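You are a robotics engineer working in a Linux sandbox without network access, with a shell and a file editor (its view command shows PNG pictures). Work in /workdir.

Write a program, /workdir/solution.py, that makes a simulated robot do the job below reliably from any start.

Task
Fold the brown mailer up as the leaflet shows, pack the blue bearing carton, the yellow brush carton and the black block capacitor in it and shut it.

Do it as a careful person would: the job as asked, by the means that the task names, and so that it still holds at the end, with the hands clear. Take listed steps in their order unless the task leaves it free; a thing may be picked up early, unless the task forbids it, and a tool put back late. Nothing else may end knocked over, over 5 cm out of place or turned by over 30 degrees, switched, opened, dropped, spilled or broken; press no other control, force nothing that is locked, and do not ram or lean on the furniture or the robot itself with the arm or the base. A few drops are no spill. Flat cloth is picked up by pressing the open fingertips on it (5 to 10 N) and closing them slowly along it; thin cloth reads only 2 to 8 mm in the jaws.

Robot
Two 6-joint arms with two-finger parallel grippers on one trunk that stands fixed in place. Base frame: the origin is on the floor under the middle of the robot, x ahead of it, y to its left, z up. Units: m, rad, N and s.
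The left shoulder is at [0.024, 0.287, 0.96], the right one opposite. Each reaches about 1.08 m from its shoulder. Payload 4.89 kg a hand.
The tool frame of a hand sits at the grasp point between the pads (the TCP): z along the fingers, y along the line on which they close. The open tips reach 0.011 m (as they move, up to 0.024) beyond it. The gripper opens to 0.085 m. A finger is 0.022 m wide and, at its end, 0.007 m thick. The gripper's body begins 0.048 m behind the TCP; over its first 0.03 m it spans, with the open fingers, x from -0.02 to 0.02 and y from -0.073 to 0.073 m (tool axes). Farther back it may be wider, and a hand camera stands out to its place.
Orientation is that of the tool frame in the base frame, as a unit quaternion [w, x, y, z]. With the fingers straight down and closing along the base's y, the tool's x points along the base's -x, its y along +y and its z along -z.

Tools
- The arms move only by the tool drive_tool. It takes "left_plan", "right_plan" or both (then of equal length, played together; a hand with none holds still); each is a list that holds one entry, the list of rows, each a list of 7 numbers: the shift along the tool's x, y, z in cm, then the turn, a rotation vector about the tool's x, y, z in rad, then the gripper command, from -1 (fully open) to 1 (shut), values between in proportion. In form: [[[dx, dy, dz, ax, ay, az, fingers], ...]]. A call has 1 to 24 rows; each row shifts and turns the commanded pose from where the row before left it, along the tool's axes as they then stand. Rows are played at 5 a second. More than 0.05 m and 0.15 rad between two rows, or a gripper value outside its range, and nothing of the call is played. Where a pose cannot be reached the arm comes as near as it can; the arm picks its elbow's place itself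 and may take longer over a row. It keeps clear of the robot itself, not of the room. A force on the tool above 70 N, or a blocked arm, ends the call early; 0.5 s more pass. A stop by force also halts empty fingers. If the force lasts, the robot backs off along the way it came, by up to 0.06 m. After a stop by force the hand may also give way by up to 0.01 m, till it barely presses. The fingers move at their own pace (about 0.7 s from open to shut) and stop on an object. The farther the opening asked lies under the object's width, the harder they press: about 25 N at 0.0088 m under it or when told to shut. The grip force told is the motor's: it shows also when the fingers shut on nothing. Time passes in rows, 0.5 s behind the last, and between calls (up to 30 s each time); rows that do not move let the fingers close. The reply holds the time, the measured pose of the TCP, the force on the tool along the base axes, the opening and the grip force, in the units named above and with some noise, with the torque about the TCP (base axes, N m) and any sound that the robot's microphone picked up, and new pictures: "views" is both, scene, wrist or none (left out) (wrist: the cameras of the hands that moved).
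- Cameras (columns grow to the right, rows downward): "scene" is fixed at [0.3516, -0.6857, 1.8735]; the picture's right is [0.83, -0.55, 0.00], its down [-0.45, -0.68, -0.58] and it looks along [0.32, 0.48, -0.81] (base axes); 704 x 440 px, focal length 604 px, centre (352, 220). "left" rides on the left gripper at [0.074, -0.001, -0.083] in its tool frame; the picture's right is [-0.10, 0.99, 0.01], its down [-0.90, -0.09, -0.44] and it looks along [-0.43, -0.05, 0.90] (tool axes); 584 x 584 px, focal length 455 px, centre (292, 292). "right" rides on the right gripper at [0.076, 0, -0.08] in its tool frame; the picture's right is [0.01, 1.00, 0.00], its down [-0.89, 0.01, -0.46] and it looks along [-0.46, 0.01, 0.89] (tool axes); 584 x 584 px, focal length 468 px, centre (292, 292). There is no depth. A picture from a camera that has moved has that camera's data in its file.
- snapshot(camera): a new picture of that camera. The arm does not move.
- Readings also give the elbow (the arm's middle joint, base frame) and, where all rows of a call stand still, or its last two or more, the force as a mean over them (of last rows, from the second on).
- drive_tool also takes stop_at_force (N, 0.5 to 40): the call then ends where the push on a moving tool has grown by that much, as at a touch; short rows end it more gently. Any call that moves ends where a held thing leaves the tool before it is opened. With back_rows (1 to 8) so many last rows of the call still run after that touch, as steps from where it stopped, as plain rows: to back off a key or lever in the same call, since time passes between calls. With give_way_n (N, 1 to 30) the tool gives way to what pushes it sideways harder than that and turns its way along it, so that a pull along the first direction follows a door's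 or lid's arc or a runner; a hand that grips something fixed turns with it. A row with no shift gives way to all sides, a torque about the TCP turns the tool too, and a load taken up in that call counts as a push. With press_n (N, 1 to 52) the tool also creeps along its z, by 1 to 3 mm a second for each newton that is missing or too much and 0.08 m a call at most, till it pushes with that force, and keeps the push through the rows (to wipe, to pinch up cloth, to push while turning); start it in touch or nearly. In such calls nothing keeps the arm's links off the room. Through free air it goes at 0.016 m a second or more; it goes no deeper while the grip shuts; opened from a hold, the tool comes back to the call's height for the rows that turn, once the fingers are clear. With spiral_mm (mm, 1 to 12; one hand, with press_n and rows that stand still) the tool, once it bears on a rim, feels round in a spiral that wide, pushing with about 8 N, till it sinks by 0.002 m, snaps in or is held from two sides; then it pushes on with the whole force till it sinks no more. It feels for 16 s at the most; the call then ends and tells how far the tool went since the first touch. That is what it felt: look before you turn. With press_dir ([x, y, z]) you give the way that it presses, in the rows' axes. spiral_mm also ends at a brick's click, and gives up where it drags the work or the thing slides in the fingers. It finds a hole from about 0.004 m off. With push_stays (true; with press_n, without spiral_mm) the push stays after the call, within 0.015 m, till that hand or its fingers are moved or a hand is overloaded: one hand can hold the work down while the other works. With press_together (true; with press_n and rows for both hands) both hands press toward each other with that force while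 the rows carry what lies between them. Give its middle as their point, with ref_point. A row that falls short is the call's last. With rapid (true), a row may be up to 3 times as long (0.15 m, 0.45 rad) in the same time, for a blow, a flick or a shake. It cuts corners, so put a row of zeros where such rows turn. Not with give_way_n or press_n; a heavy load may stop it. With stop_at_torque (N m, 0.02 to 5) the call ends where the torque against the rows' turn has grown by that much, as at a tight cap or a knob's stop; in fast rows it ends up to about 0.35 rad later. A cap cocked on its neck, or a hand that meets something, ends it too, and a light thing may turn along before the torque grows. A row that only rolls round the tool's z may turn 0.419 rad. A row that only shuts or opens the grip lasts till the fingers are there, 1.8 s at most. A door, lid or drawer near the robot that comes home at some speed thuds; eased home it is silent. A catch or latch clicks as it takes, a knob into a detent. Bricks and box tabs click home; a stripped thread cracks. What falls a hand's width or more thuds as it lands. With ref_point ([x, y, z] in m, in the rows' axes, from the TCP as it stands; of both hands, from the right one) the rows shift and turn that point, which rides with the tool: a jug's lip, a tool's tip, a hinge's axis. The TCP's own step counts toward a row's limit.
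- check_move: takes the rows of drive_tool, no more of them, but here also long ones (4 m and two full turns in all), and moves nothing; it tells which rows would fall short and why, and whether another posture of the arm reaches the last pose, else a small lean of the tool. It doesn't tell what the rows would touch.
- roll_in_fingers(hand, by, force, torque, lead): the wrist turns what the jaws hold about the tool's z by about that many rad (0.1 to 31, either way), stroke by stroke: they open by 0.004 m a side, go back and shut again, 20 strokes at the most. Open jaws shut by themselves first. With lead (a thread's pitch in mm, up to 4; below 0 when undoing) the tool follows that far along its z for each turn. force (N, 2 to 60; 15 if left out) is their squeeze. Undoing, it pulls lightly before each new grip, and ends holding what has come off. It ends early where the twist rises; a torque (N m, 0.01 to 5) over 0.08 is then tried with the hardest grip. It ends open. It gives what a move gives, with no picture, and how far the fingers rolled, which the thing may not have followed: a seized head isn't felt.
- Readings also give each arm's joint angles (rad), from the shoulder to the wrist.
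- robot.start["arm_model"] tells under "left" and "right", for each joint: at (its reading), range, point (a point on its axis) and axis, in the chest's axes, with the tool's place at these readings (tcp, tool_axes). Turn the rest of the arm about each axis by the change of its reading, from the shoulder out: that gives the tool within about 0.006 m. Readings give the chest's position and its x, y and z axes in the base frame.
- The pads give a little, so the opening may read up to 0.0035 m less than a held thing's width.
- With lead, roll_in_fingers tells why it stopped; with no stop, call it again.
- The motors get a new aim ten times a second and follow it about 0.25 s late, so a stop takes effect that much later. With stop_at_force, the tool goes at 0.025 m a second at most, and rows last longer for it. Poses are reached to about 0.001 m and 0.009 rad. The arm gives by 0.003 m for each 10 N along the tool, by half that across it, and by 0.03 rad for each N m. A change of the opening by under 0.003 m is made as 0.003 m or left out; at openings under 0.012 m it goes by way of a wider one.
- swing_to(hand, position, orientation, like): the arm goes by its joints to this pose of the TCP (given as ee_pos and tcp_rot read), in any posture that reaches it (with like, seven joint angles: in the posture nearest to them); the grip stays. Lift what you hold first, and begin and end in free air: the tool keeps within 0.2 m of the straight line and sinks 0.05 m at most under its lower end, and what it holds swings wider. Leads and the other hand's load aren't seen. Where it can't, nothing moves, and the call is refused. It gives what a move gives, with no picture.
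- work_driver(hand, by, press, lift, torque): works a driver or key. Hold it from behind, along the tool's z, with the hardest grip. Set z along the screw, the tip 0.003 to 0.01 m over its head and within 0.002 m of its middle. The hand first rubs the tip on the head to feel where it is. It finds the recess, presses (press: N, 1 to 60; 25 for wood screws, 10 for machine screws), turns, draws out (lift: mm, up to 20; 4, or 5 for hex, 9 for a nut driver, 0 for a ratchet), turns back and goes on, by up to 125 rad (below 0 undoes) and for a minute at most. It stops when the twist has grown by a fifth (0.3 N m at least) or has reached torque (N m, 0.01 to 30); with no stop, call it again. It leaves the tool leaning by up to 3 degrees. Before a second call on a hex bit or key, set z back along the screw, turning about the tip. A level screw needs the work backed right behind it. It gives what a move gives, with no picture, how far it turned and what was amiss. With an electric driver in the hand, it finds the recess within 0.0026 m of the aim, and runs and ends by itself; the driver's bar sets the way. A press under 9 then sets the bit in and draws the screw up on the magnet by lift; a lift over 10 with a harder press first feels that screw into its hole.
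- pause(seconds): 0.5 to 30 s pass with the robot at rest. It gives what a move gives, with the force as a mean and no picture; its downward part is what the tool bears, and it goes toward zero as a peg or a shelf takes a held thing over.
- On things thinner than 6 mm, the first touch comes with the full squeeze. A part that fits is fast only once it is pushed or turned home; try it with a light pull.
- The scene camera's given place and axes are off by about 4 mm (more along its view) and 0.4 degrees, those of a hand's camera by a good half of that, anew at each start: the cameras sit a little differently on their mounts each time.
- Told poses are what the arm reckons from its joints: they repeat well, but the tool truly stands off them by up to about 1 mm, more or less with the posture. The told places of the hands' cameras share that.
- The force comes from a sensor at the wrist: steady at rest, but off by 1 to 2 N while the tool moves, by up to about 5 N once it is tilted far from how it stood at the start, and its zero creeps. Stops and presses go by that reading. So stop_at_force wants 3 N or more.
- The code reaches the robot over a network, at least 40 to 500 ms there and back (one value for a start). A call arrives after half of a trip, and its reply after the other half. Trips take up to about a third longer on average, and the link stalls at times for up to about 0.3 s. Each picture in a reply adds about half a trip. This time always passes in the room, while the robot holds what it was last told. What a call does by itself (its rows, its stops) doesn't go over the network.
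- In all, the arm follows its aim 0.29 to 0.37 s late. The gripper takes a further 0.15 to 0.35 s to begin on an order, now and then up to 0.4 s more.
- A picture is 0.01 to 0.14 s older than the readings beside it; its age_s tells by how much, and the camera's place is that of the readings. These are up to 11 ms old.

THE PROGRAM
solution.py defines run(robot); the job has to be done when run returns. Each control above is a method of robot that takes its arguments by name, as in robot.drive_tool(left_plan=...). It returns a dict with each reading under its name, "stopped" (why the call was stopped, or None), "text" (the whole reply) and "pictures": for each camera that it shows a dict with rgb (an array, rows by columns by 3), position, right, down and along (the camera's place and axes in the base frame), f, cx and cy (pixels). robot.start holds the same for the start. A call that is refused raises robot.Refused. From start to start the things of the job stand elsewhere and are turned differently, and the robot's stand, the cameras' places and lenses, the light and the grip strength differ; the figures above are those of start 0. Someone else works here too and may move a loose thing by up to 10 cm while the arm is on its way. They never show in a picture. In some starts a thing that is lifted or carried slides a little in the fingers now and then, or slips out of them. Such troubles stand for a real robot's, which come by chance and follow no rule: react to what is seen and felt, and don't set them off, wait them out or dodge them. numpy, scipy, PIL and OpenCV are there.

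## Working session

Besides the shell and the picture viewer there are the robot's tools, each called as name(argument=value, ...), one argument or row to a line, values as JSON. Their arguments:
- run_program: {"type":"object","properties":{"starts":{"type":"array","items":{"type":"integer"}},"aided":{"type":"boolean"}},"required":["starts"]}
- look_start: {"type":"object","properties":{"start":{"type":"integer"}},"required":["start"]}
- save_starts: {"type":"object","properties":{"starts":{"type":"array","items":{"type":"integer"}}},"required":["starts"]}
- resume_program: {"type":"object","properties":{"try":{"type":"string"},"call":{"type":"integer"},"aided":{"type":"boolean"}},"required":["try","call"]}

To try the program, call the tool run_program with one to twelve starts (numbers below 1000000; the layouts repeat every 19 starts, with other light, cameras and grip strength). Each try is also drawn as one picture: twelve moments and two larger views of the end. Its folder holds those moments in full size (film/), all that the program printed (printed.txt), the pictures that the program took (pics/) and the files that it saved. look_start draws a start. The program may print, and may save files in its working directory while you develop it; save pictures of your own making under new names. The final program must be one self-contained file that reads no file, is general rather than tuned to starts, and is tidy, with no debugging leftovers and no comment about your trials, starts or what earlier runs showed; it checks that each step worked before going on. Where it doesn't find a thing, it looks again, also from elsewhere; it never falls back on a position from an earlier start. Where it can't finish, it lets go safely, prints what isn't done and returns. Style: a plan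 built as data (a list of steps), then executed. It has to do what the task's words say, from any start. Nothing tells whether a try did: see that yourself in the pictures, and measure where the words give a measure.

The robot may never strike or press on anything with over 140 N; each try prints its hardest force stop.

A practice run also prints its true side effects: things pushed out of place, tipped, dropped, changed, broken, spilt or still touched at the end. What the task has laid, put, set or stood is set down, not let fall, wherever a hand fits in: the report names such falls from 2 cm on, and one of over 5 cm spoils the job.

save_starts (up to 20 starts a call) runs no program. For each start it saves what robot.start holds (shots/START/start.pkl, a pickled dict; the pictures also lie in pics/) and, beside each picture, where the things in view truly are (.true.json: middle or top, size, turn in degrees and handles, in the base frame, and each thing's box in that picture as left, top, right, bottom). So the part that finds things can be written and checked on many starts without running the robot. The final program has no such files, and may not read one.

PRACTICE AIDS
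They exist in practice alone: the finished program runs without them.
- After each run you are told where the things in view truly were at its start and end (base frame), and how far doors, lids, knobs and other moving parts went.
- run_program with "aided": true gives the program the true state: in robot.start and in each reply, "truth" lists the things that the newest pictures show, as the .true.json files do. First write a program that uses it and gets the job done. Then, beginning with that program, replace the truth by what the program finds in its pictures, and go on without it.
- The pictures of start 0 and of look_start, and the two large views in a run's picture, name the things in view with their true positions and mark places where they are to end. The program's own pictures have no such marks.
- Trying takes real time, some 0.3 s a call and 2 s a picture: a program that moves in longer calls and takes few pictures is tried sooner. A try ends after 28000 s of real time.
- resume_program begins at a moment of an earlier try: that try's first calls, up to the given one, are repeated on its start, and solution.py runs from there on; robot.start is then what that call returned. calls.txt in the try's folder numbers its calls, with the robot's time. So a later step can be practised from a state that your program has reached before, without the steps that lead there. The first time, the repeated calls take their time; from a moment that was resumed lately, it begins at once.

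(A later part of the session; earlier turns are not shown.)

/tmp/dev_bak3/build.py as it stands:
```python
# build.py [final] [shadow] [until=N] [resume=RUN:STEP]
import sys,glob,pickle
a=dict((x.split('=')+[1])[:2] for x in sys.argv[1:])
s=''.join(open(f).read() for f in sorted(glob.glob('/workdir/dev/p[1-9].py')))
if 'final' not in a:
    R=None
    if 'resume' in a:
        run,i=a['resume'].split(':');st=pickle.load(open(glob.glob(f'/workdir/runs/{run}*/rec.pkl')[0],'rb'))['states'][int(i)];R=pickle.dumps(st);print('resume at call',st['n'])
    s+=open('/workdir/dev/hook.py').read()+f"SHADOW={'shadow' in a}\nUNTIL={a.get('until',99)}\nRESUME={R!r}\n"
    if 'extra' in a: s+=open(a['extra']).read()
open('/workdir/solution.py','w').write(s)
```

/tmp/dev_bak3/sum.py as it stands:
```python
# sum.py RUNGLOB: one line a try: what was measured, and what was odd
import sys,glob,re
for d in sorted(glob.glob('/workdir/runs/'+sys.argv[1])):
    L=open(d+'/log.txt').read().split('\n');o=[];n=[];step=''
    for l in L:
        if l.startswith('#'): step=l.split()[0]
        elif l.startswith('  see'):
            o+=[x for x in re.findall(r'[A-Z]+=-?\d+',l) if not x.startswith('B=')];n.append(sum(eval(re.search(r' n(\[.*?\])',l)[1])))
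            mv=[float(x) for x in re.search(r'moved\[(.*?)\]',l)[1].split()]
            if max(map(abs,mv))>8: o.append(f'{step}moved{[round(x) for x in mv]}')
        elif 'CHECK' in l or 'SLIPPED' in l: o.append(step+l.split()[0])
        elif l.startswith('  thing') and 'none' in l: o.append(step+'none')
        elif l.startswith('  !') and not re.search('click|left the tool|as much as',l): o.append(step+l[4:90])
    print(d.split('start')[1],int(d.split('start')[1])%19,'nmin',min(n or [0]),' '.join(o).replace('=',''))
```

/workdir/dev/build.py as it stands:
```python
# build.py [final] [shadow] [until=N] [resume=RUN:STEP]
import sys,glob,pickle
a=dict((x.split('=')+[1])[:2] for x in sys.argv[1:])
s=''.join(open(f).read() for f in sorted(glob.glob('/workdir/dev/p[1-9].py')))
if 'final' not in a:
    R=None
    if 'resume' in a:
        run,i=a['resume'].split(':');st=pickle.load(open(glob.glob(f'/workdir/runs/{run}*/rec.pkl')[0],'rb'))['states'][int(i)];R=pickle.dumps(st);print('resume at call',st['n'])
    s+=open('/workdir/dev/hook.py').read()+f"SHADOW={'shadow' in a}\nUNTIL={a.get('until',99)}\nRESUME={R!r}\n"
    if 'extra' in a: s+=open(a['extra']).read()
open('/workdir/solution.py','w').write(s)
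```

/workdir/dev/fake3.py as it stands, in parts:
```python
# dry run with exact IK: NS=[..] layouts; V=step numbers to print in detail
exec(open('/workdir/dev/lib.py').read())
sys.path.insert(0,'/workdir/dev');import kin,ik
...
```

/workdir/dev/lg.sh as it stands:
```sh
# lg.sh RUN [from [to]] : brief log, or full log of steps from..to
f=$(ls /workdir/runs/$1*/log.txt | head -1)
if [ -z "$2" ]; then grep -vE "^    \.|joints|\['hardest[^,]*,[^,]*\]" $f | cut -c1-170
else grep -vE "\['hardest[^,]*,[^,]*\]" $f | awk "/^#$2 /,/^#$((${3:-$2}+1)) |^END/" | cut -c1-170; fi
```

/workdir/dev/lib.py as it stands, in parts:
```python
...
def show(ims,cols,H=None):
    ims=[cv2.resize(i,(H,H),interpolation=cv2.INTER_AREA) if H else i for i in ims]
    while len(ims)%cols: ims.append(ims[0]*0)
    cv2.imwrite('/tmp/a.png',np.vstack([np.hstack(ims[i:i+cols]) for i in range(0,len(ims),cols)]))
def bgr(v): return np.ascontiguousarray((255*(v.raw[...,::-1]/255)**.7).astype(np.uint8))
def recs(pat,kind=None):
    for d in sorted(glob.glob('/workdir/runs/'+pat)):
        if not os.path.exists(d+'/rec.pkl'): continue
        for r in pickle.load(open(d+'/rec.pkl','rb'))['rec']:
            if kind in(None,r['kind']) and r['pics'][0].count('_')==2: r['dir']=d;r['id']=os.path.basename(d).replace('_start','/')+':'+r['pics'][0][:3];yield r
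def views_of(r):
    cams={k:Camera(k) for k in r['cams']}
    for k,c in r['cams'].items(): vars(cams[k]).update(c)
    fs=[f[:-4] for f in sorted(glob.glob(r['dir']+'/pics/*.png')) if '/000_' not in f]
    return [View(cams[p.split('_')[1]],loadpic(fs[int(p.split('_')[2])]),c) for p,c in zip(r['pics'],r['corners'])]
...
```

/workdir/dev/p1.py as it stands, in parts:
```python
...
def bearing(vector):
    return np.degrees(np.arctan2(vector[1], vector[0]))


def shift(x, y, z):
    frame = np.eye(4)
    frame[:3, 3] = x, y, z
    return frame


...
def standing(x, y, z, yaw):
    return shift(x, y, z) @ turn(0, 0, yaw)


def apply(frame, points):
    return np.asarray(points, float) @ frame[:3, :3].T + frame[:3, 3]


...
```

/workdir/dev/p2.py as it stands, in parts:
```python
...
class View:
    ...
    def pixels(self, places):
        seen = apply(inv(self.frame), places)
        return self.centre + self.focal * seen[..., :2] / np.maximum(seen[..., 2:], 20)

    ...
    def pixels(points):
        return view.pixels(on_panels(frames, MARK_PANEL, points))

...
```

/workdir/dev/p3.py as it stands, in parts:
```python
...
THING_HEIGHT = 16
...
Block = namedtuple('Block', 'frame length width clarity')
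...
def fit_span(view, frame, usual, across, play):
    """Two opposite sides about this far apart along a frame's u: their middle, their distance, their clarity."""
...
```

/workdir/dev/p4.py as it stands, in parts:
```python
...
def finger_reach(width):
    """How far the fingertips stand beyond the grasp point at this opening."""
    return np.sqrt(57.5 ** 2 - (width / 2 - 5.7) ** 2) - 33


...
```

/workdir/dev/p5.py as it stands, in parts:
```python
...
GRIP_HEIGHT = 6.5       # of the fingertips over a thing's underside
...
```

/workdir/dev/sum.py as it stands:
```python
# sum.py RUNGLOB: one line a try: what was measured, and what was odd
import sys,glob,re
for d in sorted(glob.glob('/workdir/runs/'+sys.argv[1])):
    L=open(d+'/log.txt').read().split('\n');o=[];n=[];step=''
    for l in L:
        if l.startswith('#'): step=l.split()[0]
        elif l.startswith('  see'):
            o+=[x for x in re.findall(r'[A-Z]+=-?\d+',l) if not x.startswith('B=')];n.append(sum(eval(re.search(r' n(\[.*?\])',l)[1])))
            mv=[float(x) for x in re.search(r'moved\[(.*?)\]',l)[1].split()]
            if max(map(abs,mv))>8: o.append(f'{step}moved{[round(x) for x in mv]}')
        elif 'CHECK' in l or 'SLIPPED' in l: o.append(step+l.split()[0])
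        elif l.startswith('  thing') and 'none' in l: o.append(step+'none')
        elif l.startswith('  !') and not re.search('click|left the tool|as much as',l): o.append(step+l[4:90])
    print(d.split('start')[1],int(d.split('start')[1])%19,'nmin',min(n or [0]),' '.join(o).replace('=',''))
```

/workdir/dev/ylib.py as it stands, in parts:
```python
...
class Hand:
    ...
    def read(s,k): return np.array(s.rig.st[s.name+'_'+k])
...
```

run_program(
  starts=[5019,5025,5026,5030,5016,5020],
)

```text
start 5019: the program ran to its end; ended at 977 s after 452 calls; force stops 0; side effects: none; picture: runs/075_start5019/film.png
truly, at the start (base frame, m): brown mailer middle [0.705, 0.18, 0.726], turned -73.0 degrees; blue bearing carton middle [0.687, -0.148, 0.741], turned 148.0 degrees; brown mailer inside top [0.709, 0.181, 0.727], turned -73.0 degrees; yellow brush carton middle [0.778, -0.133, 0.742], turned 162.0 degrees; black block capacitor middle [0.871, -0.127, 0.742], turned 0.0 degrees; brown mailer left wall top middle [0.654, 0.345, 0.726], turned to -0.0 degrees (shut 90.0, open 0.0); brown mailer left inner wall middle [0.643, 0.381, 0.726], turned to -0.0 degrees (shut 90.0, open 0.0); brown mailer left outer wall middle [0.665, 0.308, 0.726], turned to -0.0 degrees (shut 90.0, open 0.0); brown mailer left back ear middle [0.743, 0.31, 0.726], turned to 0.0 degrees (shut 90.0, open 0.0); brown mailer left lid wing middle [0.816, 0.332, 0.726], turned to 0.0 degrees (shut 90.0, open 0.0); brown mailer left front ear middle [0.6, 0.266, 0.726], turned to -0.0 degrees (shut 90.0, open 0.0); brown mailer back wall middle [0.779, 0.203, 0.726], turned to -0.0 degrees (shut 90.0, open 0.0); brown mailer lid middle [0.851, 0.225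, 0.726], turned to -0.0 degrees (shut 90.0, open 0.0); brown mailer front wall middle [0.632, 0.157, 0.726], turned to -0.0 degrees (shut 90.0, open 0.0); brown mailer tuck flap middle [0.919, 0.247, 0.726], turned to -0.0 degrees (shut 90.0, open 0.0); brown mailer right back ear middle [0.81, 0.095, 0.726], turned to 0.0 degrees (shut 90.0, open 0.0)
truly, at the end (base frame, m): brown mailer left wall top middle [0.657, 0.177, 0.796], turned to 94.1 degrees (shut 90.0, open 0.0); brown mailer right wall top middle [0.676, -0.012, 0.796], turned to 94.3 degrees (shut 90.0, open 0.0); brown mailer left lid wing middle [0.661, 0.17, 0.771], turned to 89.5 degrees (shut 90.0, open 0.0); brown mailer right lid wing middle [0.678, -0.003, 0.771], turned to 91.4 degrees (shut 90.0, open 0.0); brown mailer right outer wall middle [0.676, -0.016, 0.761], turned to 89.6 degrees (shut 90.0, open 0.0); brown mailer left outer wall middle [0.657, 0.181, 0.761], turned to 89.6 degrees (shut 90.0, open 0.0); brown mailer left inner wall middle [0.658, 0.173, 0.762], turned to 85.3 degrees (shut 90.0, open 0.0); brown mailer right inner wall middle [0.676, -0.008, 0.761], turned to 85.2 degrees (shut 90.0, open 0.0); brown mailer left front ear middle [0.634, 0.175, 0.759], turned to 89.7 degrees (shut 90.0, open 0.0); brown mailer right front ear middle [0.652, -0.015, 0.759], turned to 89.3 degrees (shut 90.0, open 0.0); brown mailer lid middle [0.667, 0.082, 0.795], turned to 90.6 degrees (shut 90.0, open 0.0); brown mailer tuck flap middle [0.628, 0.079, 0.762], turned to 89.0 degrees (shut 90.0, open 0.0); brown mailer front wall middle [0.625, 0.078, 0.761], turned to 89.3 degrees (shut 90.0, open 0.0); brown mailer back wall middle [0.707, 0.086, 0.761], turned to 91.1 degrees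 (shut 90.0, open 0.0); order board middle [0.786, -0.145, 0.729], turned -86.0 degrees
truly, parts that move: brown mailer left wall top turns from 90 (shut) to 0 (open) degrees: -0 at the start, -0 to 100 on the way, 94.1 at the end; brown mailer left inner wall turns from 90 (shut) to 0 (open) degrees: -0 at the start, -0 to 109.7 on the way, 85.3 at the end; brown mailer left outer wall turns from 90 (shut) to 0 (open) degrees: -0 at the start, -0 to 90.4 on the way, 89.6 at the end; brown mailer left back ear turns from 90 (shut) to 0 (open) degrees: 0 at the start, 0 to 130.6 on the way, 89.3 at the end; brown mailer left lid wing turns from 90 (shut) to 0 (open) degrees: 0 at the start, 0 to 155 on the way, 89.5 at the end; brown mailer left front ear turns from 90 (shut) to 0 (open) degrees: -0 at the start, -0 to 157.6 on the way, 89.7 at the end; brown mailer back wall turns from 90 (shut) to 0 (open) degrees: -0 at the start, -0 to 119.5 on the way, 91.1 at the end; brown mailer lid turns from 90 (shut) to 0 (open) degrees: -0 at the start, -0.8 to 91.5 on the way, 90.6 at the end
check failed in pack the blue bearing carton
The mailer is folded, packed and shut.

start 5025: the program ran to its end; ended at 1282 s after 487 calls; force stops 0; side effects: none; picture: runs/075_start5025/film.png
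truly, at the start (base frame, m): brown mailer middle [0.753, 0.157, 0.74], turned -95.0 degrees; blue bearing carton middle [0.787, -0.146, 0.755], turned -163.0 degrees; brown mailer inside top [0.757, 0.156, 0.741], turned -95.0 degrees; yellow brush carton middle [0.866, -0.109, 0.754], turned -5.0 degrees; black block capacitor middle [0.965, -0.091, 0.754], turned -59.0 degrees; brown mailer left inner wall middle [0.77, 0.367, 0.74], turned to -0.0 degrees (shut 90.0, open 0.0); brown mailer left wall top middle [0.767, 0.329, 0.74], turned to -0.0 degrees (shut 90.0, open 0.0); brown mailer left front ear middle [0.687, 0.276, 0.74], turned to -0.0 degrees (shut 90.0, open 0.0); brown mailer left outer wall middle [0.764, 0.29, 0.74], turned to -0.0 degrees (shut 90.0, open 0.0); brown mailer left back ear middle [0.837, 0.263, 0.74], turned to 0.0 degrees (shut 90.0, open 0.0); brown mailer front wall middle [0.676, 0.163, 0.74], turned to -0.0 degrees (shut 90.0, open 0.0); brown mailer left lid wing middle [0.912, 0.256, 0.74], turned to 0.0 degrees (shut 90.0, open 0.0); brown mailer back wall middle [0.829, 0.15, 0.74], turned to -0.0 degrees (shut 90.0, open 0.0); brown mailer lid middle [0.904, 0.144, 0.74], turned to -0.0 degrees (shut 90.0, open 0.0); winder crank middle [0.739, 0.838, 1.011], turned to 0.0 degrees (shut 0.0, open 360.0); brown mailer right front ear middle [0.668, 0.051, 0.74], turned to -0.0 degrees (shut 90.0, open 0.0)
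truly, at the end (base frame, m): brown mailer left wall top middle [0.82, 0.37, 0.811], turned to 93.6 degrees (shut 90.0, open 0.0); brown mailer right wall top middle [0.835, 0.181, 0.811], turned to 87.0 degrees (shut 90.0, open 0.0); brown mailer left lid wing middle [0.824, 0.363, 0.784], turned to 89.7 degrees (shut 90.0, open 0.0); brown mailer right lid wing middle [0.838, 0.189, 0.784], turned to 89.2 degrees (shut 90.0, open 0.0); brown mailer left outer wall middle [0.819, 0.374, 0.776], turned to 89.6 degrees (shut 90.0, open 0.0); brown mailer right outer wall middle [0.835, 0.177, 0.776], turned to 89.6 degrees (shut 90.0, open 0.0); brown mailer left inner wall middle [0.82, 0.367, 0.776], turned to 85.8 degrees (shut 90.0, open 0.0); brown mailer left front ear middle [0.796, 0.368, 0.774], turned to 89.3 degrees (shut 90.0, open 0.0); brown mailer right inner wall middle [0.835, 0.184, 0.777], turned to 92.4 degrees (shut 90.0, open 0.0); brown mailer right front ear middle [0.811, 0.179, 0.774], turned to 89.6 degrees (shut 90.0, open 0.0); brown mailer lid middle [0.828, 0.276, 0.809], turned to 91.1 degrees (shut 90.0, open 0.0); brown mailer tuck flap middle [0.789, 0.272, 0.776], turned to 88.6 degrees (shut 90.0, open 0.0); brown mailer front wall middle [0.786, 0.272, 0.775], turned to 89.3 degrees (shut 90.0, open 0.0); brown mailer back wall middle [0.868, 0.279, 0.775], turned to 91.1 degrees (shut 90.0, open 0.0); order board middle [0.871, -0.127, 0.743], turned -70.0 degrees; mailer leaflet middle [1.146, 0.177, 0.871], turned -84.0 degrees
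truly, parts that move: brown mailer left inner wall turns from 90 (shut) to 0 (open) degrees: -0 at the start, -0 to 109.6 on the way, 85.8 at the end; brown mailer left wall top turns from 90 (shut) to 0 (open) degrees: -0 at the start, -0 to 100.2 on the way, 93.6 at the end; brown mailer left front ear turns from 90 (shut) to 0 (open) degrees: -0 at the start, -0 to 156 on the way, 89.3 at the end; brown mailer left outer wall turns from 90 (shut) to 0 (open) degrees: -0 at the start, -0.1 to 90.3 on the way, 89.6 at the end; brown mailer left back ear turns from 90 (shut) to 0 (open) degrees: 0 at the start, 0 to 132.3 on the way, 89.3 at the end; brown mailer front wall turns from 90 (shut) to 0 (open) degrees: -0 at the start, -0 to 115.7 on the way, 89.3 at the end; brown mailer left lid wing turns from 90 (shut) to 0 (open) degrees: 0 at the start, 0 to 155.1 on the way, 89.7 at the end; brown mailer back wall turns from 90 (shut) to 0 (open) degrees: -0 at the start, -0 to 119 on the way, 91.1 at the end
check failed in pack the black block capacitor
check failed in pack the black block capacitor
check failed in pack the black block capacitor
The mailer is folded, packed and shut.

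start 5026: the program ran to its end; ended at 746 s after 350 calls; force stops 0; side effects: none; picture: runs/075_start5026/film.png
truly, at the start (base frame, m): brown mailer middle [0.769, 0.075, 0.726], turned -100.0 degrees; blue bearing carton middle [0.77, -0.243, 0.741], turned -86.0 degrees; brown mailer inside top [0.773, 0.074, 0.728], turned -100.0 degrees; yellow brush carton middle [0.856, -0.246, 0.741], turned 108.0 degrees; black block capacitor middle [0.962, -0.206, 0.741], turned -97.0 degrees; brown mailer right inner wall middle [0.731, -0.133, 0.726], turned to -0.0 degrees (shut 90.0, open 0.0); brown mailer right wall top middle [0.738, -0.096, 0.726], turned to -0.0 degrees (shut 90.0, open 0.0); brown mailer front wall middle [0.694, 0.088, 0.726], turned to -0.0 degrees (shut 90.0, open 0.0); order board middle [0.87, -0.227, 0.729], turned -88.0 degrees; brown mailer left front ear middle [0.716, 0.199, 0.726], turned to -0.0 degrees (shut 90.0, open 0.0); brown mailer right outer wall middle [0.745, -0.057, 0.726], turned to -0.0 degrees (shut 90.0, open 0.0); brown mailer right front ear middle [0.675, -0.023, 0.726], turned to -0.0 degrees (shut 90.0, open 0.0); brown mailer right back ear middle [0.823, -0.05, 0.726], turned to 0.0 degrees (shut 90.0, open 0.0); brown mailer left outer wall middle [0.794, 0.206, 0.726], turned to -0.0 degrees (shut 90.0, open 0.0); brown mailer left wall top middle [0.801, 0.245, 0.726], turned to -0.0 degrees (shut 90.0, open 0.0); brown mailer left inner wall middle [0.807, 0.282, 0.726], turned to -0.0 degrees (shut 90.0, open 0.0)
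truly, at the end (base frame, m): brown mailer middle [0.734, 0.007, 0.726], turned -90.0 degrees; brown mailer right wall top middle [0.734, -0.088, 0.797], turned to 94.5 degrees (shut 90.0, open 0.0); brown mailer left wall top middle [0.735, 0.102, 0.797], turned to 90.9 degrees (shut 90.0, open 0.0); brown mailer right lid wing middle [0.737, -0.08, 0.771], turned to 89.2 degrees (shut 90.0, open 0.0); brown mailer left lid wing middle [0.738, 0.094, 0.771], turned to 89.9 degrees (shut 90.0, open 0.0); brown mailer right outer wall middle [0.734, -0.091, 0.762], turned to 89.6 degrees (shut 90.0, open 0.0); brown mailer left outer wall middle [0.735, 0.106, 0.762], turned to 89.6 degrees (shut 90.0, open 0.0); brown mailer right inner wall middle [0.734, -0.084, 0.762], turned to 84.9 degrees (shut 90.0, open 0.0); brown mailer right front ear middle [0.71, -0.088, 0.76], turned to 89.3 degrees (shut 90.0, open 0.0); brown mailer left inner wall middle [0.735, 0.099, 0.762], turned to 88.5 degrees (shut 90.0, open 0.0); brown mailer left front ear middle [0.711, 0.102, 0.76], turned to 89.3 degrees (shut 90.0, open 0.0); brown mailer lid middle [0.734, 0.007, 0.796], turned to 91.1 degrees (shut 90.0, open 0.0); brown mailer tuck flap middle [0.695, 0.007, 0.762], turned to 88.5 degrees (shut 90.0, open 0.0); brown mailer front wall middle [0.692, 0.007, 0.761], turned to 89.3 degrees (shut 90.0, open 0.0); brown mailer back wall middle [0.775, 0.007, 0.762], turned to 91.1 degrees (shut 90.0, open 0.0); order board middle [0.87, -0.227, 0.729], turned -88.0 degrees
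truly, parts that move: brown mailer right inner wall turns from 90 (shut) to 0 (open) degrees: -0 at the start, -0 to 109.6 on the way, 84.9 at the end; brown mailer right wall top turns from 90 (shut) to 0 (open) degrees: -0 at the start, -0 to 99.9 on the way, 94.5 at the end; brown mailer front wall turns from 90 (shut) to 0 (open) degrees: -0 at the start, -0 to 116.1 on the way, 89.3 at the end; brown mailer left front ear turns from 90 (shut) to 0 (open) degrees: -0 at the start, -0 to 157.1 on the way, 89.3 at the end; brown mailer right outer wall turns from 90 (shut) to 0 (open) degrees: -0 at the start, -0 to 90.4 on the way, 89.6 at the end; brown mailer right front ear turns from 90 (shut) to 0 (open) degrees: -0 at the start, -0 to 160.9 on the way, 89.3 at the end; brown mailer right back ear turns from 90 (shut) to 0 (open) degrees: 0 at the start, 0 to 128.8 on the way, 89.3 at the end; brown mailer left outer wall turns from 90 (shut) to 0 (open) degrees: -0 at the start, -0 to 90.4 on the way, 89.6 at the end
The mailer is folded, packed and shut.

start 5030: the program ran to its end; ended at 712 s after 350 calls; force stops 0; side effects: none; picture: runs/075_start5030/film.png
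truly, at the start (base frame, m): brown mailer middle [0.767, 0.012, 0.734], turned -94.0 degrees; blue bearing carton middle [0.764, -0.303, 0.749], turned -53.0 degrees; brown mailer inside top [0.771, 0.011, 0.736], turned -94.0 degrees; yellow brush carton middle [0.844, -0.284, 0.749], turned 173.0 degrees; black block capacitor middle [0.935, -0.277, 0.75], turned -124.0 degrees; order board middle [0.843, -0.295, 0.737], turned -89.0 degrees; brown mailer front wall middle [0.691, 0.018, 0.734], turned to -0.0 degrees (shut 90.0, open 0.0); brown mailer right inner wall middle [0.751, -0.199, 0.734], turned to -0.0 degrees (shut 90.0, open 0.0); brown mailer left front ear middle [0.701, 0.13, 0.734], turned to -0.0 degrees (shut 90.0, open 0.0); brown mailer right wall top middle [0.754, -0.161, 0.734], turned to -0.0 degrees (shut 90.0, open 0.0); brown mailer right front ear middle [0.684, -0.095, 0.734], turned to -0.0 degrees (shut 90.0, open 0.0); brown mailer left outer wall middle [0.778, 0.145, 0.734], turned to -0.0 degrees (shut 90.0, open 0.0); brown mailer right outer wall middle [0.757, -0.122, 0.734], turned to -0.0 degrees (shut 90.0, open 0.0); brown mailer left wall top middle [0.781, 0.184, 0.734], turned to -0.0 degrees (shut 90.0, open 0.0); brown mailer left inner wall middle [0.784, 0.222, 0.734], turned to -0.0 degrees (shut 90.0, open 0.0); brown mailer right back ear middle [0.833, -0.107, 0.734], turned to 0.0 degrees (shut 90.0, open 0.0)
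truly, at the end (base frame, m): brown mailer middle [0.727, -0.053, 0.734], turned -94.0 degrees; brown mailer left wall top middle [0.734, 0.042, 0.805], turned to 94.6 degrees (shut 90.0, open 0.0); brown mailer right wall top middle [0.721, -0.148, 0.805], turned to 87.2 degrees (shut 90.0, open 0.0); brown mailer left lid wing middle [0.736, 0.033, 0.779], turned to 89.8 degrees (shut 90.0, open 0.0); brown mailer right lid wing middle [0.725, -0.141, 0.779], turned to 89.2 degrees (shut 90.0, open 0.0); brown mailer left outer wall middle [0.734, 0.045, 0.77], turned to 89.6 degrees (shut 90.0, open 0.0); brown mailer right outer wall middle [0.721, -0.152, 0.77], turned to 89.6 degrees (shut 90.0, open 0.0); brown mailer right inner wall middle [0.721, -0.145, 0.771], turned to 92.2 degrees (shut 90.0, open 0.0); brown mailer left inner wall middle [0.733, 0.038, 0.77], turned to 84.8 degrees (shut 90.0, open 0.0); brown mailer left front ear middle [0.71, 0.043, 0.768], turned to 89.3 degrees (shut 90.0, open 0.0); brown mailer right front ear middle [0.697, -0.147, 0.768], turned to 89.3 degrees (shut 90.0, open 0.0); brown mailer lid middle [0.728, -0.053, 0.804], turned to 91.2 degrees (shut 90.0, open 0.0); brown mailer tuck flap middle [0.688, -0.051, 0.77], turned to 88.5 degrees (shut 90.0, open 0.0); brown mailer front wall middle [0.685, -0.051, 0.769], turned to 89.3 degrees (shut 90.0, open 0.0); brown mailer back wall middle [0.768, -0.056, 0.77], turned to 91.1 degrees (shut 90.0, open 0.0); order board middle [0.843, -0.295, 0.737], turned -89.0 degrees
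truly, parts that move: brown mailer front wall turns from 90 (shut) to 0 (open) degrees: -0 at the start, -0 to 114.6 on the way, 89.3 at the end; brown mailer right inner wall turns from 90 (shut) to 0 (open) degrees: -0 at the start, -0.1 to 109.4 on the way, 92.2 at the end; brown mailer left front ear turns from 90 (shut) to 0 (open) degrees: -0 at the start, -0 to 154.6 on the way, 89.3 at the end; brown mailer right wall top turns from 90 (shut) to 0 (open) degrees: -0 at the start, -0 to 99.7 on the way, 87.2 at the end; brown mailer right front ear turns from 90 (shut) to 0 (open) degrees: -0 at the start, -0 to 152.5 on the way, 89.3 at the end; brown mailer left outer wall turns from 90 (shut) to 0 (open) degrees: -0 at the start, -0 to 90.3 on the way, 89.6 at the end; brown mailer right outer wall turns from 90 (shut) to 0 (open) degrees: -0 at the start, -0 to 90.3 on the way, 89.6 at the end; brown mailer left wall top turns from 90 (shut) to 0 (open) degrees: -0 at the start, -0 to 100.2 on the way, 94.6 at the end
The mailer is folded, packed and shut.

start 5016: the program ran to its end; ended at 877 s after 352 calls; force stops 0; side effects: none; picture: runs/075_start5016/film.png
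truly, at the start (base frame, m): brown mailer middle [0.726, 0.012, 0.729], turned -86.0 degrees; blue bearing carton middle [0.72, -0.328, 0.745], turned 178.0 degrees; brown mailer inside top [0.73, 0.012, 0.731], turned -86.0 degrees; yellow brush carton middle [0.824, -0.337, 0.745], turned -48.0 degrees; black block capacitor middle [0.916, -0.324, 0.746], turned -79.0 degrees; brown mailer left front ear middle [0.643, 0.119, 0.729], turned to -0.0 degrees (shut 90.0, open 0.0); brown mailer front wall middle [0.649, 0.007, 0.729], turned to -0.0 degrees (shut 90.0, open 0.0); brown mailer left outer wall middle [0.717, 0.146, 0.729], turned to -0.0 degrees (shut 90.0, open 0.0); brown mailer left wall top middle [0.714, 0.184, 0.729], turned to -0.0 degrees (shut 90.0, open 0.0); brown mailer left inner wall middle [0.711, 0.222, 0.729], turned to -0.0 degrees (shut 90.0, open 0.0); brown mailer left back ear middle [0.793, 0.13, 0.729], turned to 0.0 degrees (shut 90.0, open 0.0); brown mailer right front ear middle [0.658, -0.106, 0.729], turned to -0.0 degrees (shut 90.0, open 0.0); brown mailer back wall middle [0.803, 0.017, 0.729], turned to -0.0 degrees (shut 90.0, open 0.0); brown mailer right outer wall middle [0.735, -0.122, 0.729], turned to -0.0 degrees (shut 90.0, open 0.0); brown mailer left lid wing middle [0.868, 0.134, 0.729], turned to 0.0 degrees (shut 90.0, open 0.0); brown mailer right back ear middle [0.808, -0.096, 0.729], turned to 0.0 degrees (shut 90.0, open 0.0)
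truly, at the end (base frame, m): brown mailer right wall top middle [0.666, -0.175, 0.8], turned to 94.7 degrees (shut 90.0, open 0.0); brown mailer left wall top middle [0.661, 0.016, 0.8], turned to 94.4 degrees (shut 90.0, open 0.0); brown mailer right lid wing middle [0.67, -0.167, 0.774], turned to 89.2 degrees (shut 90.0, open 0.0); brown mailer left lid wing middle [0.665, 0.008, 0.774], turned to 89.2 degrees (shut 90.0, open 0.0); brown mailer right outer wall middle [0.667, -0.178, 0.765], turned to 89.6 degrees (shut 90.0, open 0.0); brown mailer right front ear middle [0.643, -0.175, 0.763], turned to 89.3 degrees (shut 90.0, open 0.0); brown mailer right inner wall middle [0.666, -0.171, 0.765], turned to 84.7 degrees (shut 90.0, open 0.0); brown mailer left outer wall middle [0.661, 0.019, 0.765], turned to 89.6 degrees (shut 90.0, open 0.0); brown mailer left front ear middle [0.637, 0.015, 0.763], turned to 89.3 degrees (shut 90.0, open 0.0); brown mailer left inner wall middle [0.661, 0.012, 0.765], turned to 85.0 degrees (shut 90.0, open 0.0); brown mailer lid middle [0.664, -0.08, 0.799], turned to 91.1 degrees (shut 90.0, open 0.0); brown mailer tuck flap middle [0.625, -0.081, 0.765], turned to 88.6 degrees (shut 90.0, open 0.0); brown mailer front wall middle [0.622, -0.081, 0.765], turned to 89.3 degrees (shut 90.0, open 0.0); brown mailer back wall middle [0.705, -0.078, 0.765], turned to 91.1 degrees (shut 90.0, open 0.0); order board middle [0.816, -0.325, 0.733], turned -95.0 degrees
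truly, parts that move: brown mailer left front ear turns from 90 (shut) to 0 (open) degrees: -0 at the start, -0 to 156 on the way, 89.3 at the end; brown mailer front wall turns from 90 (shut) to 0 (open) degrees: -0 at the start, -0 to 114.4 on the way, 89.3 at the end; brown mailer left outer wall turns from 90 (shut) to 0 (open) degrees: -0 at the start, -0.2 to 90.4 on the way, 89.6 at the end; brown mailer left wall top turns from 90 (shut) to 0 (open) degrees: -0 at the start, -0 to 100.2 on the way, 94.4 at the end; brown mailer left inner wall turns from 90 (shut) to 0 (open) degrees: -0 at the start, -0 to 99 on the way, 85 at the end; brown mailer left back ear turns from 90 (shut) to 0 (open) degrees: 0 at the start, 0 to 128.9 on the way, 89.3 at the end; brown mailer right front ear turns from 90 (shut) to 0 (open) degrees: -0 at the start, -0 to 155.2 on the way, 89.3 at the end; brown mailer back wall turns from 90 (shut) to 0 (open) degrees: -0 at the start, -0 to 119.1 on the way, 91.1 at the end
The mailer is folded, packed and shut.

start 5020: the program ran to its end; ended at 702 s after 350 calls; force stops 0; side effects: none; picture: runs/075_start5020/film.png
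truly, at the start (base frame, m): brown mailer middle [0.735, 0.082, 0.729], turned -75.0 degrees; blue bearing carton middle [0.788, -0.203, 0.744], turned 150.0 degrees; brown mailer inside top [0.739, 0.083, 0.73], turned -75.0 degrees; yellow brush carton middle [0.859, -0.19, 0.744], turned -74.0 degrees; black block capacitor middle [0.958, -0.197, 0.744], turned 23.0 degrees; brown mailer left inner wall middle [0.681, 0.285, 0.729], turned to -0.0 degrees (shut 90.0, open 0.0); brown mailer left wall top middle [0.69, 0.249, 0.729], turned to -0.0 degrees (shut 90.0, open 0.0); brown mailer left outer wall middle [0.7, 0.211, 0.729], turned to -0.0 degrees (shut 90.0, open 0.0); brown mailer left front ear middle [0.633, 0.172, 0.729], turned to -0.0 degrees (shut 90.0, open 0.0); brown mailer left back ear middle [0.779, 0.21, 0.729], turned to 0.0 degrees (shut 90.0, open 0.0); brown mailer left lid wing middle [0.852, 0.228, 0.729], turned to 0.0 degrees (shut 90.0, open 0.0); brown mailer front wall middle [0.661, 0.062, 0.729], turned to -0.0 degrees (shut 90.0, open 0.0); brown mailer back wall middle [0.809, 0.102, 0.729], turned to -0.0 degrees (shut 90.0, open 0.0); brown mailer lid middle [0.882, 0.121, 0.729], turned to -0.0 degrees (shut 90.0, open 0.0); brown mailer tuck flap middle [0.952, 0.139, 0.729], turned to -0.0 degrees (shut 90.0, open 0.0); brown mailer right inner wall middle [0.789, -0.122, 0.729], turned to -0.0 degrees (shut 90.0, open 0.0)
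truly, at the end (base frame, m): brown mailer middle [0.707, 0.017, 0.729], turned -86.0 degrees; brown mailer right wall top middle [0.712, -0.078, 0.8], turned to 89.1 degrees (shut 90.0, open 0.0); brown mailer left wall top middle [0.701, 0.112, 0.8], turned to 90.3 degrees (shut 90.0, open 0.0); brown mailer right lid wing middle [0.715, -0.07, 0.773], turned to 89.2 degrees (shut 90.0, open 0.0); brown mailer left lid wing middle [0.705, 0.104, 0.773], turned to 89.9 degrees (shut 90.0, open 0.0); brown mailer right outer wall middle [0.713, -0.081, 0.765], turned to 89.6 degrees (shut 90.0, open 0.0); brown mailer left outer wall middle [0.701, 0.115, 0.765], turned to 89.6 degrees (shut 90.0, open 0.0); brown mailer right inner wall middle [0.712, -0.074, 0.765], turned to 90.3 degrees (shut 90.0, open 0.0); brown mailer right front ear middle [0.689, -0.079, 0.763], turned to 89.3 degrees (shut 90.0, open 0.0); brown mailer left inner wall middle [0.701, 0.108, 0.765], turned to 89.1 degrees (shut 90.0, open 0.0); brown mailer left front ear middle [0.677, 0.11, 0.763], turned to 89.3 degrees (shut 90.0, open 0.0); brown mailer lid middle [0.707, 0.017, 0.798], turned to 91.1 degrees (shut 90.0, open 0.0); brown mailer tuck flap middle [0.668, 0.015, 0.765], turned to 88.5 degrees (shut 90.0, open 0.0); brown mailer front wall middle [0.665, 0.014, 0.764], turned to 89.3 degrees (shut 90.0, open 0.0); brown mailer back wall middle [0.747, 0.02, 0.764], turned to 91.1 degrees (shut 90.0, open 0.0); order board middle [0.884, -0.203, 0.732], turned -76.0 degrees
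truly, parts that move: brown mailer left inner wall turns from 90 (shut) to 0 (open) degrees: -0 at the start, -0 to 109.7 on the way, 89.1 at the end; brown mailer left wall top turns from 90 (shut) to 0 (open) degrees: -0 at the start, -0 to 100.1 on the way, 90.3 at the end; brown mailer left outer wall turns from 90 (shut) to 0 (open) degrees: -0 at the start, -0.2 to 90.3 on the way, 89.6 at the end; brown mailer left front ear turns from 90 (shut) to 0 (open) degrees: -0 at the start, -0 to 155.6 on the way, 89.3 at the end; brown mailer left back ear turns from 90 (shut) to 0 (open) degrees: 0 at the start, 0 to 129.1 on the way, 89.3 at the end; brown mailer left lid wing turns from 90 (shut) to 0 (open) degrees: 0 at the start, 0 to 156.2 on the way, 89.9 at the end; brown mailer front wall turns from 90 (shut) to 0 (open) degrees: -0 at the start, -0 to 113.9 on the way, 89.3 at the end; brown mailer back wall turns from 90 (shut) to 0 (open) degrees: -0 at the start, -0 to 118.9 on the way, 91.1 at the end
The mailer is folded, packed and shut.
```

```bash
cd /workdir; python3 dev/build.py final; cp solution.py dev/final_075.py; python3 dev/build.py; python3 dev/sum.py '075*' | cut -c1-330; sh dev/lg.sh 075_start5025 | awk '/^#22/,/^#25/' | cut -c1-120; sh dev/lg.sh 075_start5019 | awk '/^#0/,/^#1 /;/^#24/,/^#25/' | cut -c1-120; grep -h "hardest" runs/075*/log.txt | sed 's/.*hardest/hardest/' | cut -c1-60| sort | uniq -c
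```

```text
5016 0 nmin 245 #4moved[12, -1, 0] LBE70 LFE92 RBE74 RFE87 RO48 RO90 LO50 LO88 F88 RW87 LW88 T27 T58 L88 T88 L93
5019 3 nmin 200 #4moved[10, 0, 6] LBE74 LFE88 RBE72 RFE88 RO48 RO88 LO38 LO88 F88 #24CHECK RW90 LW87 T27 T58 L94 T81 L93
5020 4 nmin 314 #4moved[9, -9, 6] LBE72 LFE84 RBE70 RFE86 RO46 RO90 LO38 LO90 F88 RW88 LW87 T27 T57 L88 T87 L90
5025 9 nmin 317 #024 ['the right forearm leant on something, up to 6 N'] #025 ['the right forearm leant on something, up to 6 N'] #4moved[11, -10, -4] LBE74 LFE88 RBE69 RFE90 RO45 RO90 LO48 LO88 F87 #23CHECK #23CHECK #23CHECK LW87 RW86 T27 T57 L90 T87 L92
5026 10 nmin 285 #4moved[16, -5, -4] LBE70 LFE86 RBE74 RFE88 RO50 RO88 LO44 LO90 F88 RW87 LW88 T27 T57 L96 T81 L94
5030 14 nmin 199 LBE70 LFE84 RBE70 RFE82 RO44 RO88 LO38 LO88 F88 RW87 LW87 T28 T58 L92 T86 L92
#22 pack the yellow brush carton call 240 t 624.6
  see 242 moved[0.8 0.3 0.1] n[298, 264] 1s B=59
  thing 248_left_50 yellow [206.2 -36.2   9.5] 55x36 c0.65
  hover 60x34 c0.54 None
  offset -6.0 257 None
  offset -11.5 260 None
  ! 264 ['stopped in row 9 (left hand): the force on the tool changed by as much as was asked; the commanded pose now li
  in tray True 1 [56.3]
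#23 pack the black block capacitor call 270 t 703.5
  see 272 moved[ 3.1  1.1 -1.1] n[102, 258] 2s B=60
  thing 277_left_57 black [307.7 -26.8   9.5] 48x28 c0.79
  hover 46x32 c0.96 None
  offset -15.5 286 None
  CHECK FAILED
  see 291 moved[-0.1 -0.   0. ] n[100, 246] 1s B=60
  thing 296_left_62 black [310.  -25.9   9.5] 48x28 c0.77
  hover 46x32 c1.10 None
  offset -16.5 305 None
  CHECK FAILED
  see 310 moved[ 0.3 -0.3  0. ] n[98, 229] 1s B=60
  thing 315_left_67 black [309.8 -25.7   9.5] 48x28 c0.73
  hover 46x32 c1.22 None
  offset -6.75 324 None
  ! 328 ['stopped in row 15 (left hand): the force on the tool changed by as much as was asked; the commanded pose now l
  CHECK FAILED
  see 334 moved[-0.4  0.4  0. ] n[100, 229] 1s B=60
  thing 339_left_72 black [173.4 114.2   0. ] 46x32 c0.95
  hover 48x33 c0.53 None
  offset 2.5 348 None
  offset 2.5 351 None
  ! 355 ['stopped in row 9 (left hand): the force on the tool changed by as much as was asked; the commanded pose now li
  in tray True 1 [ 56.3 -49.9]
#24 pack the blue bearing carton call 361 t 936.8
  see 363 moved[ 0.3 -0.5 -0. ] n[98, 219] 1s B=60
  thing 368_left_79 blue [125.4 -64.8   9.5] 43x43 c1.01
  hover 43x43 c0.79 None
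  offset -0.5 376 None
  offset 0.5 379 None
  ! 383 ['stopped in row 9 (left hand): the force on the tool changed by as much as was asked; the commanded pose now li
  in tray True 1 [ 56.3 -49.9   1.4]
#25 take the tray by its front wall call 389 t 1003.7
#0 bring the elbows forward call 0 t 0.0
#1 find the flat mailer call 84 t 115.8
#24 pack the blue bearing carton call 315 t 666.5
  thing 318_right_60 blue [ 76.3 -46.4   9.5] 43x44 c0.80
  hover 44x43 c0.90 None
  CHECK FAILED
  thing 334_right_62 blue [116.5 -61.8   9.5] 43x44 c0.80
  hover 44x43 c0.84 None
  offset -0.75 342 None
  see 345 moved[-0.  0.  0.] n[232, 192] 1s B=61
  offset -0.5 348 None
  ! 352 ['stopped in row 8 (right hand): the force on the tool changed by as much as was asked; the commanded pose now l
  in tray True 1 [ 52.9 -49.1  -1.4]
#25 take the tray by its front wall call 358 t 753.9
```

```bash
cd /workdir && cat dev/p3.py; cat dev/lib.py; ls runs/075_start5025/pics | sed -n '100,130p' | tr '\n' ' '
```

```text
# ---------------------------------------------------------------- seeing the table and the things

BOARD_HEIGHT = 9.5
THING_HEIGHT = 16
ROUGH_SIZES = {'yellow': (56, 36.5), 'black': (46.5, 32), 'blue': (44, 44)}
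SIZE_DOUBT = .15
CLEAR = .3    # the least clarity of a real thing's edges

Block = namedtuple('Block', 'frame length width clarity')


def plane(frame, us, vs, z):
    """A grid of places in a frame."""
    return apply(frame, np.stack(np.meshgrid(us, vs, z, indexing='ij'), -1)[:, :, 0])


def brownness(view, places, mailer=None):
    """0 where the table shows and 1 on card or wood; NaN where the hand or the given mailer is in the way."""
    hidden = view.hidden | (cv2.dilate(coverage(view, mailer.panel_frames()), np.ones((9, 9))) if mailer else 0)
    card, table = view.camera.card[0], view.camera.table[0]
    pixels = view.pixels(places)
    seen = view.shows(pixels) & (sample(np.uint8(hidden), pixels) == 0)
    return np.where(seen, (sample(view.tint, pixels)[..., 0] - table) / (card - table), np.nan)


def find_table_edge(views, mailer):
    """A frame on the table's front edge, before the mailer, with u pointing into the table; or None."""
    us, vs = np.arange(-290, 70, 2), np.arange(-450, 330, 6)
    lines = []
    for yaw in np.arange(-20, 20.1, .5):
        frame = standing(*mailer.frame[:3, 3], yaw)
        brown = np.hstack([brownness(view, plane(frame, us, vs, 0), mailer) for view in views])
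        ends = (brown[:-8] > .3) & (brown[3:-5] > .25) & (brown[5:-3] < .25) & (brown[8:] < .25)
        lines.append((ends.sum(1).max(), frame @ shift(us[4 + ends.sum(1).argmax()], 0, 0)))
    score, edge = max(lines, key=lambda line: line[0])
    return edge if score > 15 else None


def find_board_edge(view, mailer, edge):
    """Where the board begins in the table's front part, as v in the frame of the table's edge; or None."""
    vs = np.arange(-120, -480, -3)
    wood = brownness(view, plane(edge, np.arange(10, 215, 3), vs, BOARD_HEIGHT), mailer) > .75
    board = cv2.morphologyEx(np.uint8(wood), cv2.MORPH_OPEN, np.ones((4, 4))).sum(0) > 3
    return vs[board.argmax()] if board.any() else None


def shades(view, places):
    """Logarithmic colours at a grid of places, in which a step is the same in light and in shadow."""
    pixels = view.pixels(places)
    seen = view.shows(pixels) & (sample(np.uint8(view.hidden), pixels) == 0)
    return np.where(seen[..., None], np.log(sample(view.colour, pixels) + 10), np.nan)


def hues(view, places):
    """Brown, from table (0) to card (1); cool, from yellow (below 0) to blue; and lightness."""
    shade = shades(view, places)
    odd, warm = shade[..., ::2] - shade[..., 1:2] - view.camera.table, view.camera.card - view.camera.table
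    return odd @ warm / norm(warm) ** 2, odd @ (-warm[1], warm[0]) / norm(warm), shade[..., 1]


def ground(view, places):
    """Where the bare table shows, and where wood or card."""
    brown, cool, _ = hues(view, places)
    return (abs(brown) < .3) & (abs(cool) < .12), (brown > .7) & (abs(cool + .1) < .22)


def likely_blocks(view, floor, us, vs):
    """Frames on this part of a floor that have straight edges on four sides, the clearest first."""
    middle = floor @ shift(np.mean(us), np.mean(vs), 0)
    radius = np.hypot(np.ptp(us), np.ptp(vs)) / 2 + 35
    line = np.arange(-radius, radius, 2)
    to_one_side = np.uint8(np.arange(-34, 35, 2) > 12)[:, None]
    found = []
    for yaw in range(0, 90, 6):
        frame = middle @ turn(0, 0, yaw)
        plan = shades(view, plane(frame, line, line, THING_HEIGHT))
        sides = []
        for quarter in range(4):
            steps = np.nan_to_num(norm(np.gradient(np.rot90(plan, quarter), axis=0), axis=-1))
            sides.append(np.rot90(cv2.dilate(cv2.erode(steps, np.ones((1, 10))), to_one_side), -quarter))
        score = cv2.GaussianBlur(np.prod(np.maximum(sides, 0), 0) ** .25, (0, 0), 2)
        for i, j in np.argwhere((score == cv2.dilate(score, np.ones((15, 15)))) & (score > .06)):
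            spot = frame @ shift(line[i], line[j], 0)
            u, v, _ = apply(inv(floor), spot[:3, 3])
            if us[0] < u < us[1] and vs[0] < v < vs[1]:
                found.append((score[i, j], spot))
    spots = []
    for _, spot in sorted(found, key=lambda entry: -entry[0]):
        spots += [spot] if all(distance(spot, better) > 20 for better in spots) else []
    return spots[:15]


def side_profile(view, facing, reaches, span):
    """How clearly a block's straight side shows at each of these distances ahead of a frame."""
    outermost = 0 if apply(inv(facing), view.frame[:3, 3])[0] > reaches.mean() else THING_HEIGHT
    blur = max(1, 2 * view.grain(facing[:3, 3]))

    def lines(beyond, z):
        return plane(facing, reaches + beyond, np.linspace(-.35, .35, 15) * span, z)

    profile = 0
    for z in (THING_HEIGHT, outermost):
        steps = norm(shades(view, lines(blur, z)) - shades(view, lines(-blur, z)), axis=-1)
        profile += np.sort(np.nan_to_num(steps))[:, 2] ** .5 / 2
    bare_inside = np.any(ground(view, lines(-1.5 - blur, THING_HEIGHT)), 0).mean(1)
    bare_outside = np.any(ground(view, lines(1.5 + blur, outermost)), 0).mean(1)
    return profile ** 2 * (.2 + .8 * bare_outside) * (1 - .5 * bare_inside)


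def fit_span(view, frame, usual, across, play):
    """Two opposite sides about this far apart along a frame's u: their middle, their distance, their clarity."""
    reaches = usual / 2 + np.arange(-play, play + .1, .5)
    pairs = np.outer(*(side_profile(view, frame @ turn(0, 0, yaw), reaches, across) for yaw in (0, 180)))
    pairs *= abs(np.add.outer(reaches, reaches) / usual - 1) < SIZE_DOUBT
    ahead, behind = (reaches[i] for i in np.unravel_index(pairs.argmax(), pairs.shape))
    return (ahead - behind) / 2, ahead + behind, pairs.max() ** .5


def fit_block(view, spot, colour):
    """The block of about this thing's size that best fits the edges around a spot."""
    def fitted(frame, play):
        length, width = ROUGH_SIZES[colour]
        middle, sizes, clarity = zip(fit_span(view, frame, length, width, play),
                                     fit_span(view, frame @ turn(0, 0, 90), width, length, play))
        return Block(frame @ shift(*middle, 0), *sizes, np.prod(clarity) ** .5)

    for yaws, play in ((range(-6, 7, 2), 18), (range(-4, 5), 7), (range(-2, 3), 6)):
        block = max((fitted(spot @ turn(0, 0, yaw), play) for yaw in yaws), key=lambda fit: fit.clarity)
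        spot = block.frame
    return block


def find_blocks(view, colour, floor, us, vs):
    """The blocks of about this thing's size on part of a floor, the clearest first."""
    blocks = [fit_block(view, spot @ turn(0, 0, yaw), colour)
              for spot in likely_blocks(view, floor, us, vs) for yaw in (0, 90)]
    return sorted((block for block in blocks if block.clarity > CLEAR), key=lambda block: -block.clarity)


def ring(block, margin, z):
    """Places all round a block, this far outside its sides."""
    rim = np.pad(np.zeros((7, 7), bool), 1, constant_values=True)
    us, vs = (np.linspace(-1, 1, 9) * (size / 2 + margin) for size in (block.length, block.width))
    return plane(block.frame, us, vs, z)[rim][None]


def colour_of(view, block):
    """The colour of a block's top, or None. Glare bleaches the yellow one, which is then told by its shape."""
    brown, cool, light = np.nanmedian(hues(view, ring(block, -3, THING_HEIGHT)), (1, 2))
    lighter = light - np.nanmedian(hues(view, ring(block, 15, THING_HEIGHT / 2))[2])
    bleached = lighter > .15 and block.length > 1.38 * block.width
    if brown < -.1 and cool > .15:
        return 'blue'
    return 'yellow' if cool < -.3 or bleached else 'black' if lighter < -.2 and cool > 0 else None


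def find_thing(view, colour, table):
    """The thing of this colour on the board or on the table around it, or None."""
    for block in find_blocks(view, colour, table @ shift(0, 0, BOARD_HEIGHT), (0, 460), (-230, 170)):
        on_table, on_wood = np.mean(ground(view, ring(block, 15, THING_HEIGHT / 2)), (1, 2))
        if colour_of(view, block) == colour and on_table + on_wood > .5:
            lower = BOARD_HEIGHT if on_table > 3 * on_wood else 0
            return fit_block(view, block.frame @ shift(0, 0, -lower), colour)
    return None
import json,pickle,glob,sys,os
exec(''.join(open(f).read() for f in sorted(glob.glob('/workdir/dev/p[1-9].py'))))
np.set_printoptions(precision=2,suppress=True,linewidth=200)
STARTS=list(range(19))+list(range(1000,1019))
def shot(s):
    th={}
    for c in('left','right','scene'):
        for t in json.load(open(f'/workdir/shots/{s}/pics/000_{c}.true.json'))['things']: th[t['name']]=t
    m=th['brown mailer']
    return pickle.load(open(f'/workdir/shots/{s}/start.pkl','rb')),th,Mailer(standing(m['centre'][0]*1000,m['centre'][1]*1000,(sum(m['foot_top_z'])+m['centre'][2])*1000/3-1.4,m['yaw']+90),FLAT)
def loadpic(p):
    d=json.load(open(p+'.json'));d['rgb']=cv2.imread(p+'.png')[...,::-1].copy();return d
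def show(ims,cols,H=None):
    ims=[cv2.resize(i,(H,H),interpolation=cv2.INTER_AREA) if H else i for i in ims]
    while len(ims)%cols: ims.append(ims[0]*0)
    cv2.imwrite('/tmp/a.png',np.vstack([np.hstack(ims[i:i+cols]) for i in range(0,len(ims),cols)]))
def bgr(v): return np.ascontiguousarray((255*(v.raw[...,::-1]/255)**.7).astype(np.uint8))
def recs(pat,kind=None):
    for d in sorted(glob.glob('/workdir/runs/'+pat)):
        if not os.path.exists(d+'/rec.pkl'): continue
        for r in pickle.load(open(d+'/rec.pkl','rb'))['rec']:
            if kind in(None,r['kind']) and r['pics'][0].count('_')==2: r['dir']=d;r['id']=os.path.basename(d).replace('_start','/')+':'+r['pics'][0][:3];yield r
def views_of(r):
    cams={k:Camera(k) for k in r['cams']}
    for k,c in r['cams'].items(): vars(cams[k]).update(c)
    fs=[f[:-4] for f in sorted(glob.glob(r['dir']+'/pics/*.png')) if '/000_' not in f]
    return [View(cams[p.split('_')[1]],loadpic(fs[int(p.split('_')[2])]),c) for p,c in zip(r['pics'],r['corners'])]
def draw(v,m,wire=False):
    im=bgr(v);o=outline_of(v,m);e=find_edges(v,o,5)
    if wire:
        for f,pn in zip(m.panel_frames(),PANELS.values()): cv2.polylines(im,[np.int32(v.pixels(apply(f,pn.outline)))],True,(255,255,0),1)
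    for p in o.pixel: cv2.circle(im,np.int32(p.round()),1,(0,0,255),-1)
    for p in e.pixel: cv2.circle(im,np.int32(p.round()),1,(255,0,0),-1)
    return im
def picview(d,n,cam='right'):
    "view of snapshot with index n of run dir d (no finger mask)"
    d=glob.glob('/workdir/runs/'+d)[0];st=pickle.load(open(d+'/rec.pkl','rb'))['states'];st=st[max(st)];c=Camera(cam);vars(c).update(st['cams'][cam])
    return View(c,loadpic([f for f in sorted(glob.glob(d+'/pics/*.png')) if '/000_' not in f][n][:-4])),st
def masked(v,c,t=''):
    im=bgr(v);cs,_=cv2.findContours(np.uint8(colour_mask(v,c)),cv2.RETR_LIST,cv2.CHAIN_APPROX_NONE);cv2.drawContours(im,cs,-1,(0,0,255),1);cv2.putText(im,f'{t} {c}',(5,25),0,.8,(255,255,255),2);return im
276_scene.png 277_right.json 277_right.png 279_scene.json 279_scene.png 280_left.json 280_left.png 285_left.json 285_left.png 289_left.json 289_left.png 295_left.json 295_left.png 298_left.json 298_left.png 307_left.json 307_left.png 311_scene.json 311_scene.png 312_left.json 312_left.png 316_left.json 316_left.png 319_left.json 319_left.png 325_left.json 325_left.png 331_scene.json 331_scene.png 332_left.json 332_left.png 
```

```bash
cd /workdir && cat > dev/t_jaw.py <<'EOF'
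exec(open('/workdir/dev/lib.py').read())
ims=[]
for r in recs(sys.argv[1]):
    if r['kind'] not in('jaws','hover'): continue
    v=views_of(r)[0];im=bgr(v);b=Block(*r['block']);t=''
    if r['kind']=='jaws':
        tips=standing(*apply(r['hand'],(0,0,finger_reach(r['width']))),bearing(r['hand'][:2,1])-90)@shift(0,0,-GRIP_HEIGHT)
        o,l,c=fit_span(v,tips,b.length,b.width,30);b=Block(tips@shift(o,0,0),l,b.width,c);t=f'o{o} '
    cv2.polylines(im,[np.int32(v.pixels(apply(b.frame,[(x*b.length/2,y*b.width/2,THING_HEIGHT) for x,y in((1,1),(1,-1),(-1,-1),(-1,1))])))],True,(0,0,255),2)
    cv2.putText(im,f"{r['id'][-3:]} {t}{b.length:.0f}x{b.width:.0f} c{b.clarity:.2f}",(5,35),0,1.2,(255,255,255),2);ims.append(im)
show(eval('ims['+(sys.argv[2] if len(sys.argv)>2 else ':')+']'),4,330)
EOF
OMP_NUM_THREADS=1 python3 dev/t_jaw.py 075_start5025 :12
```

```text
(no output)
```

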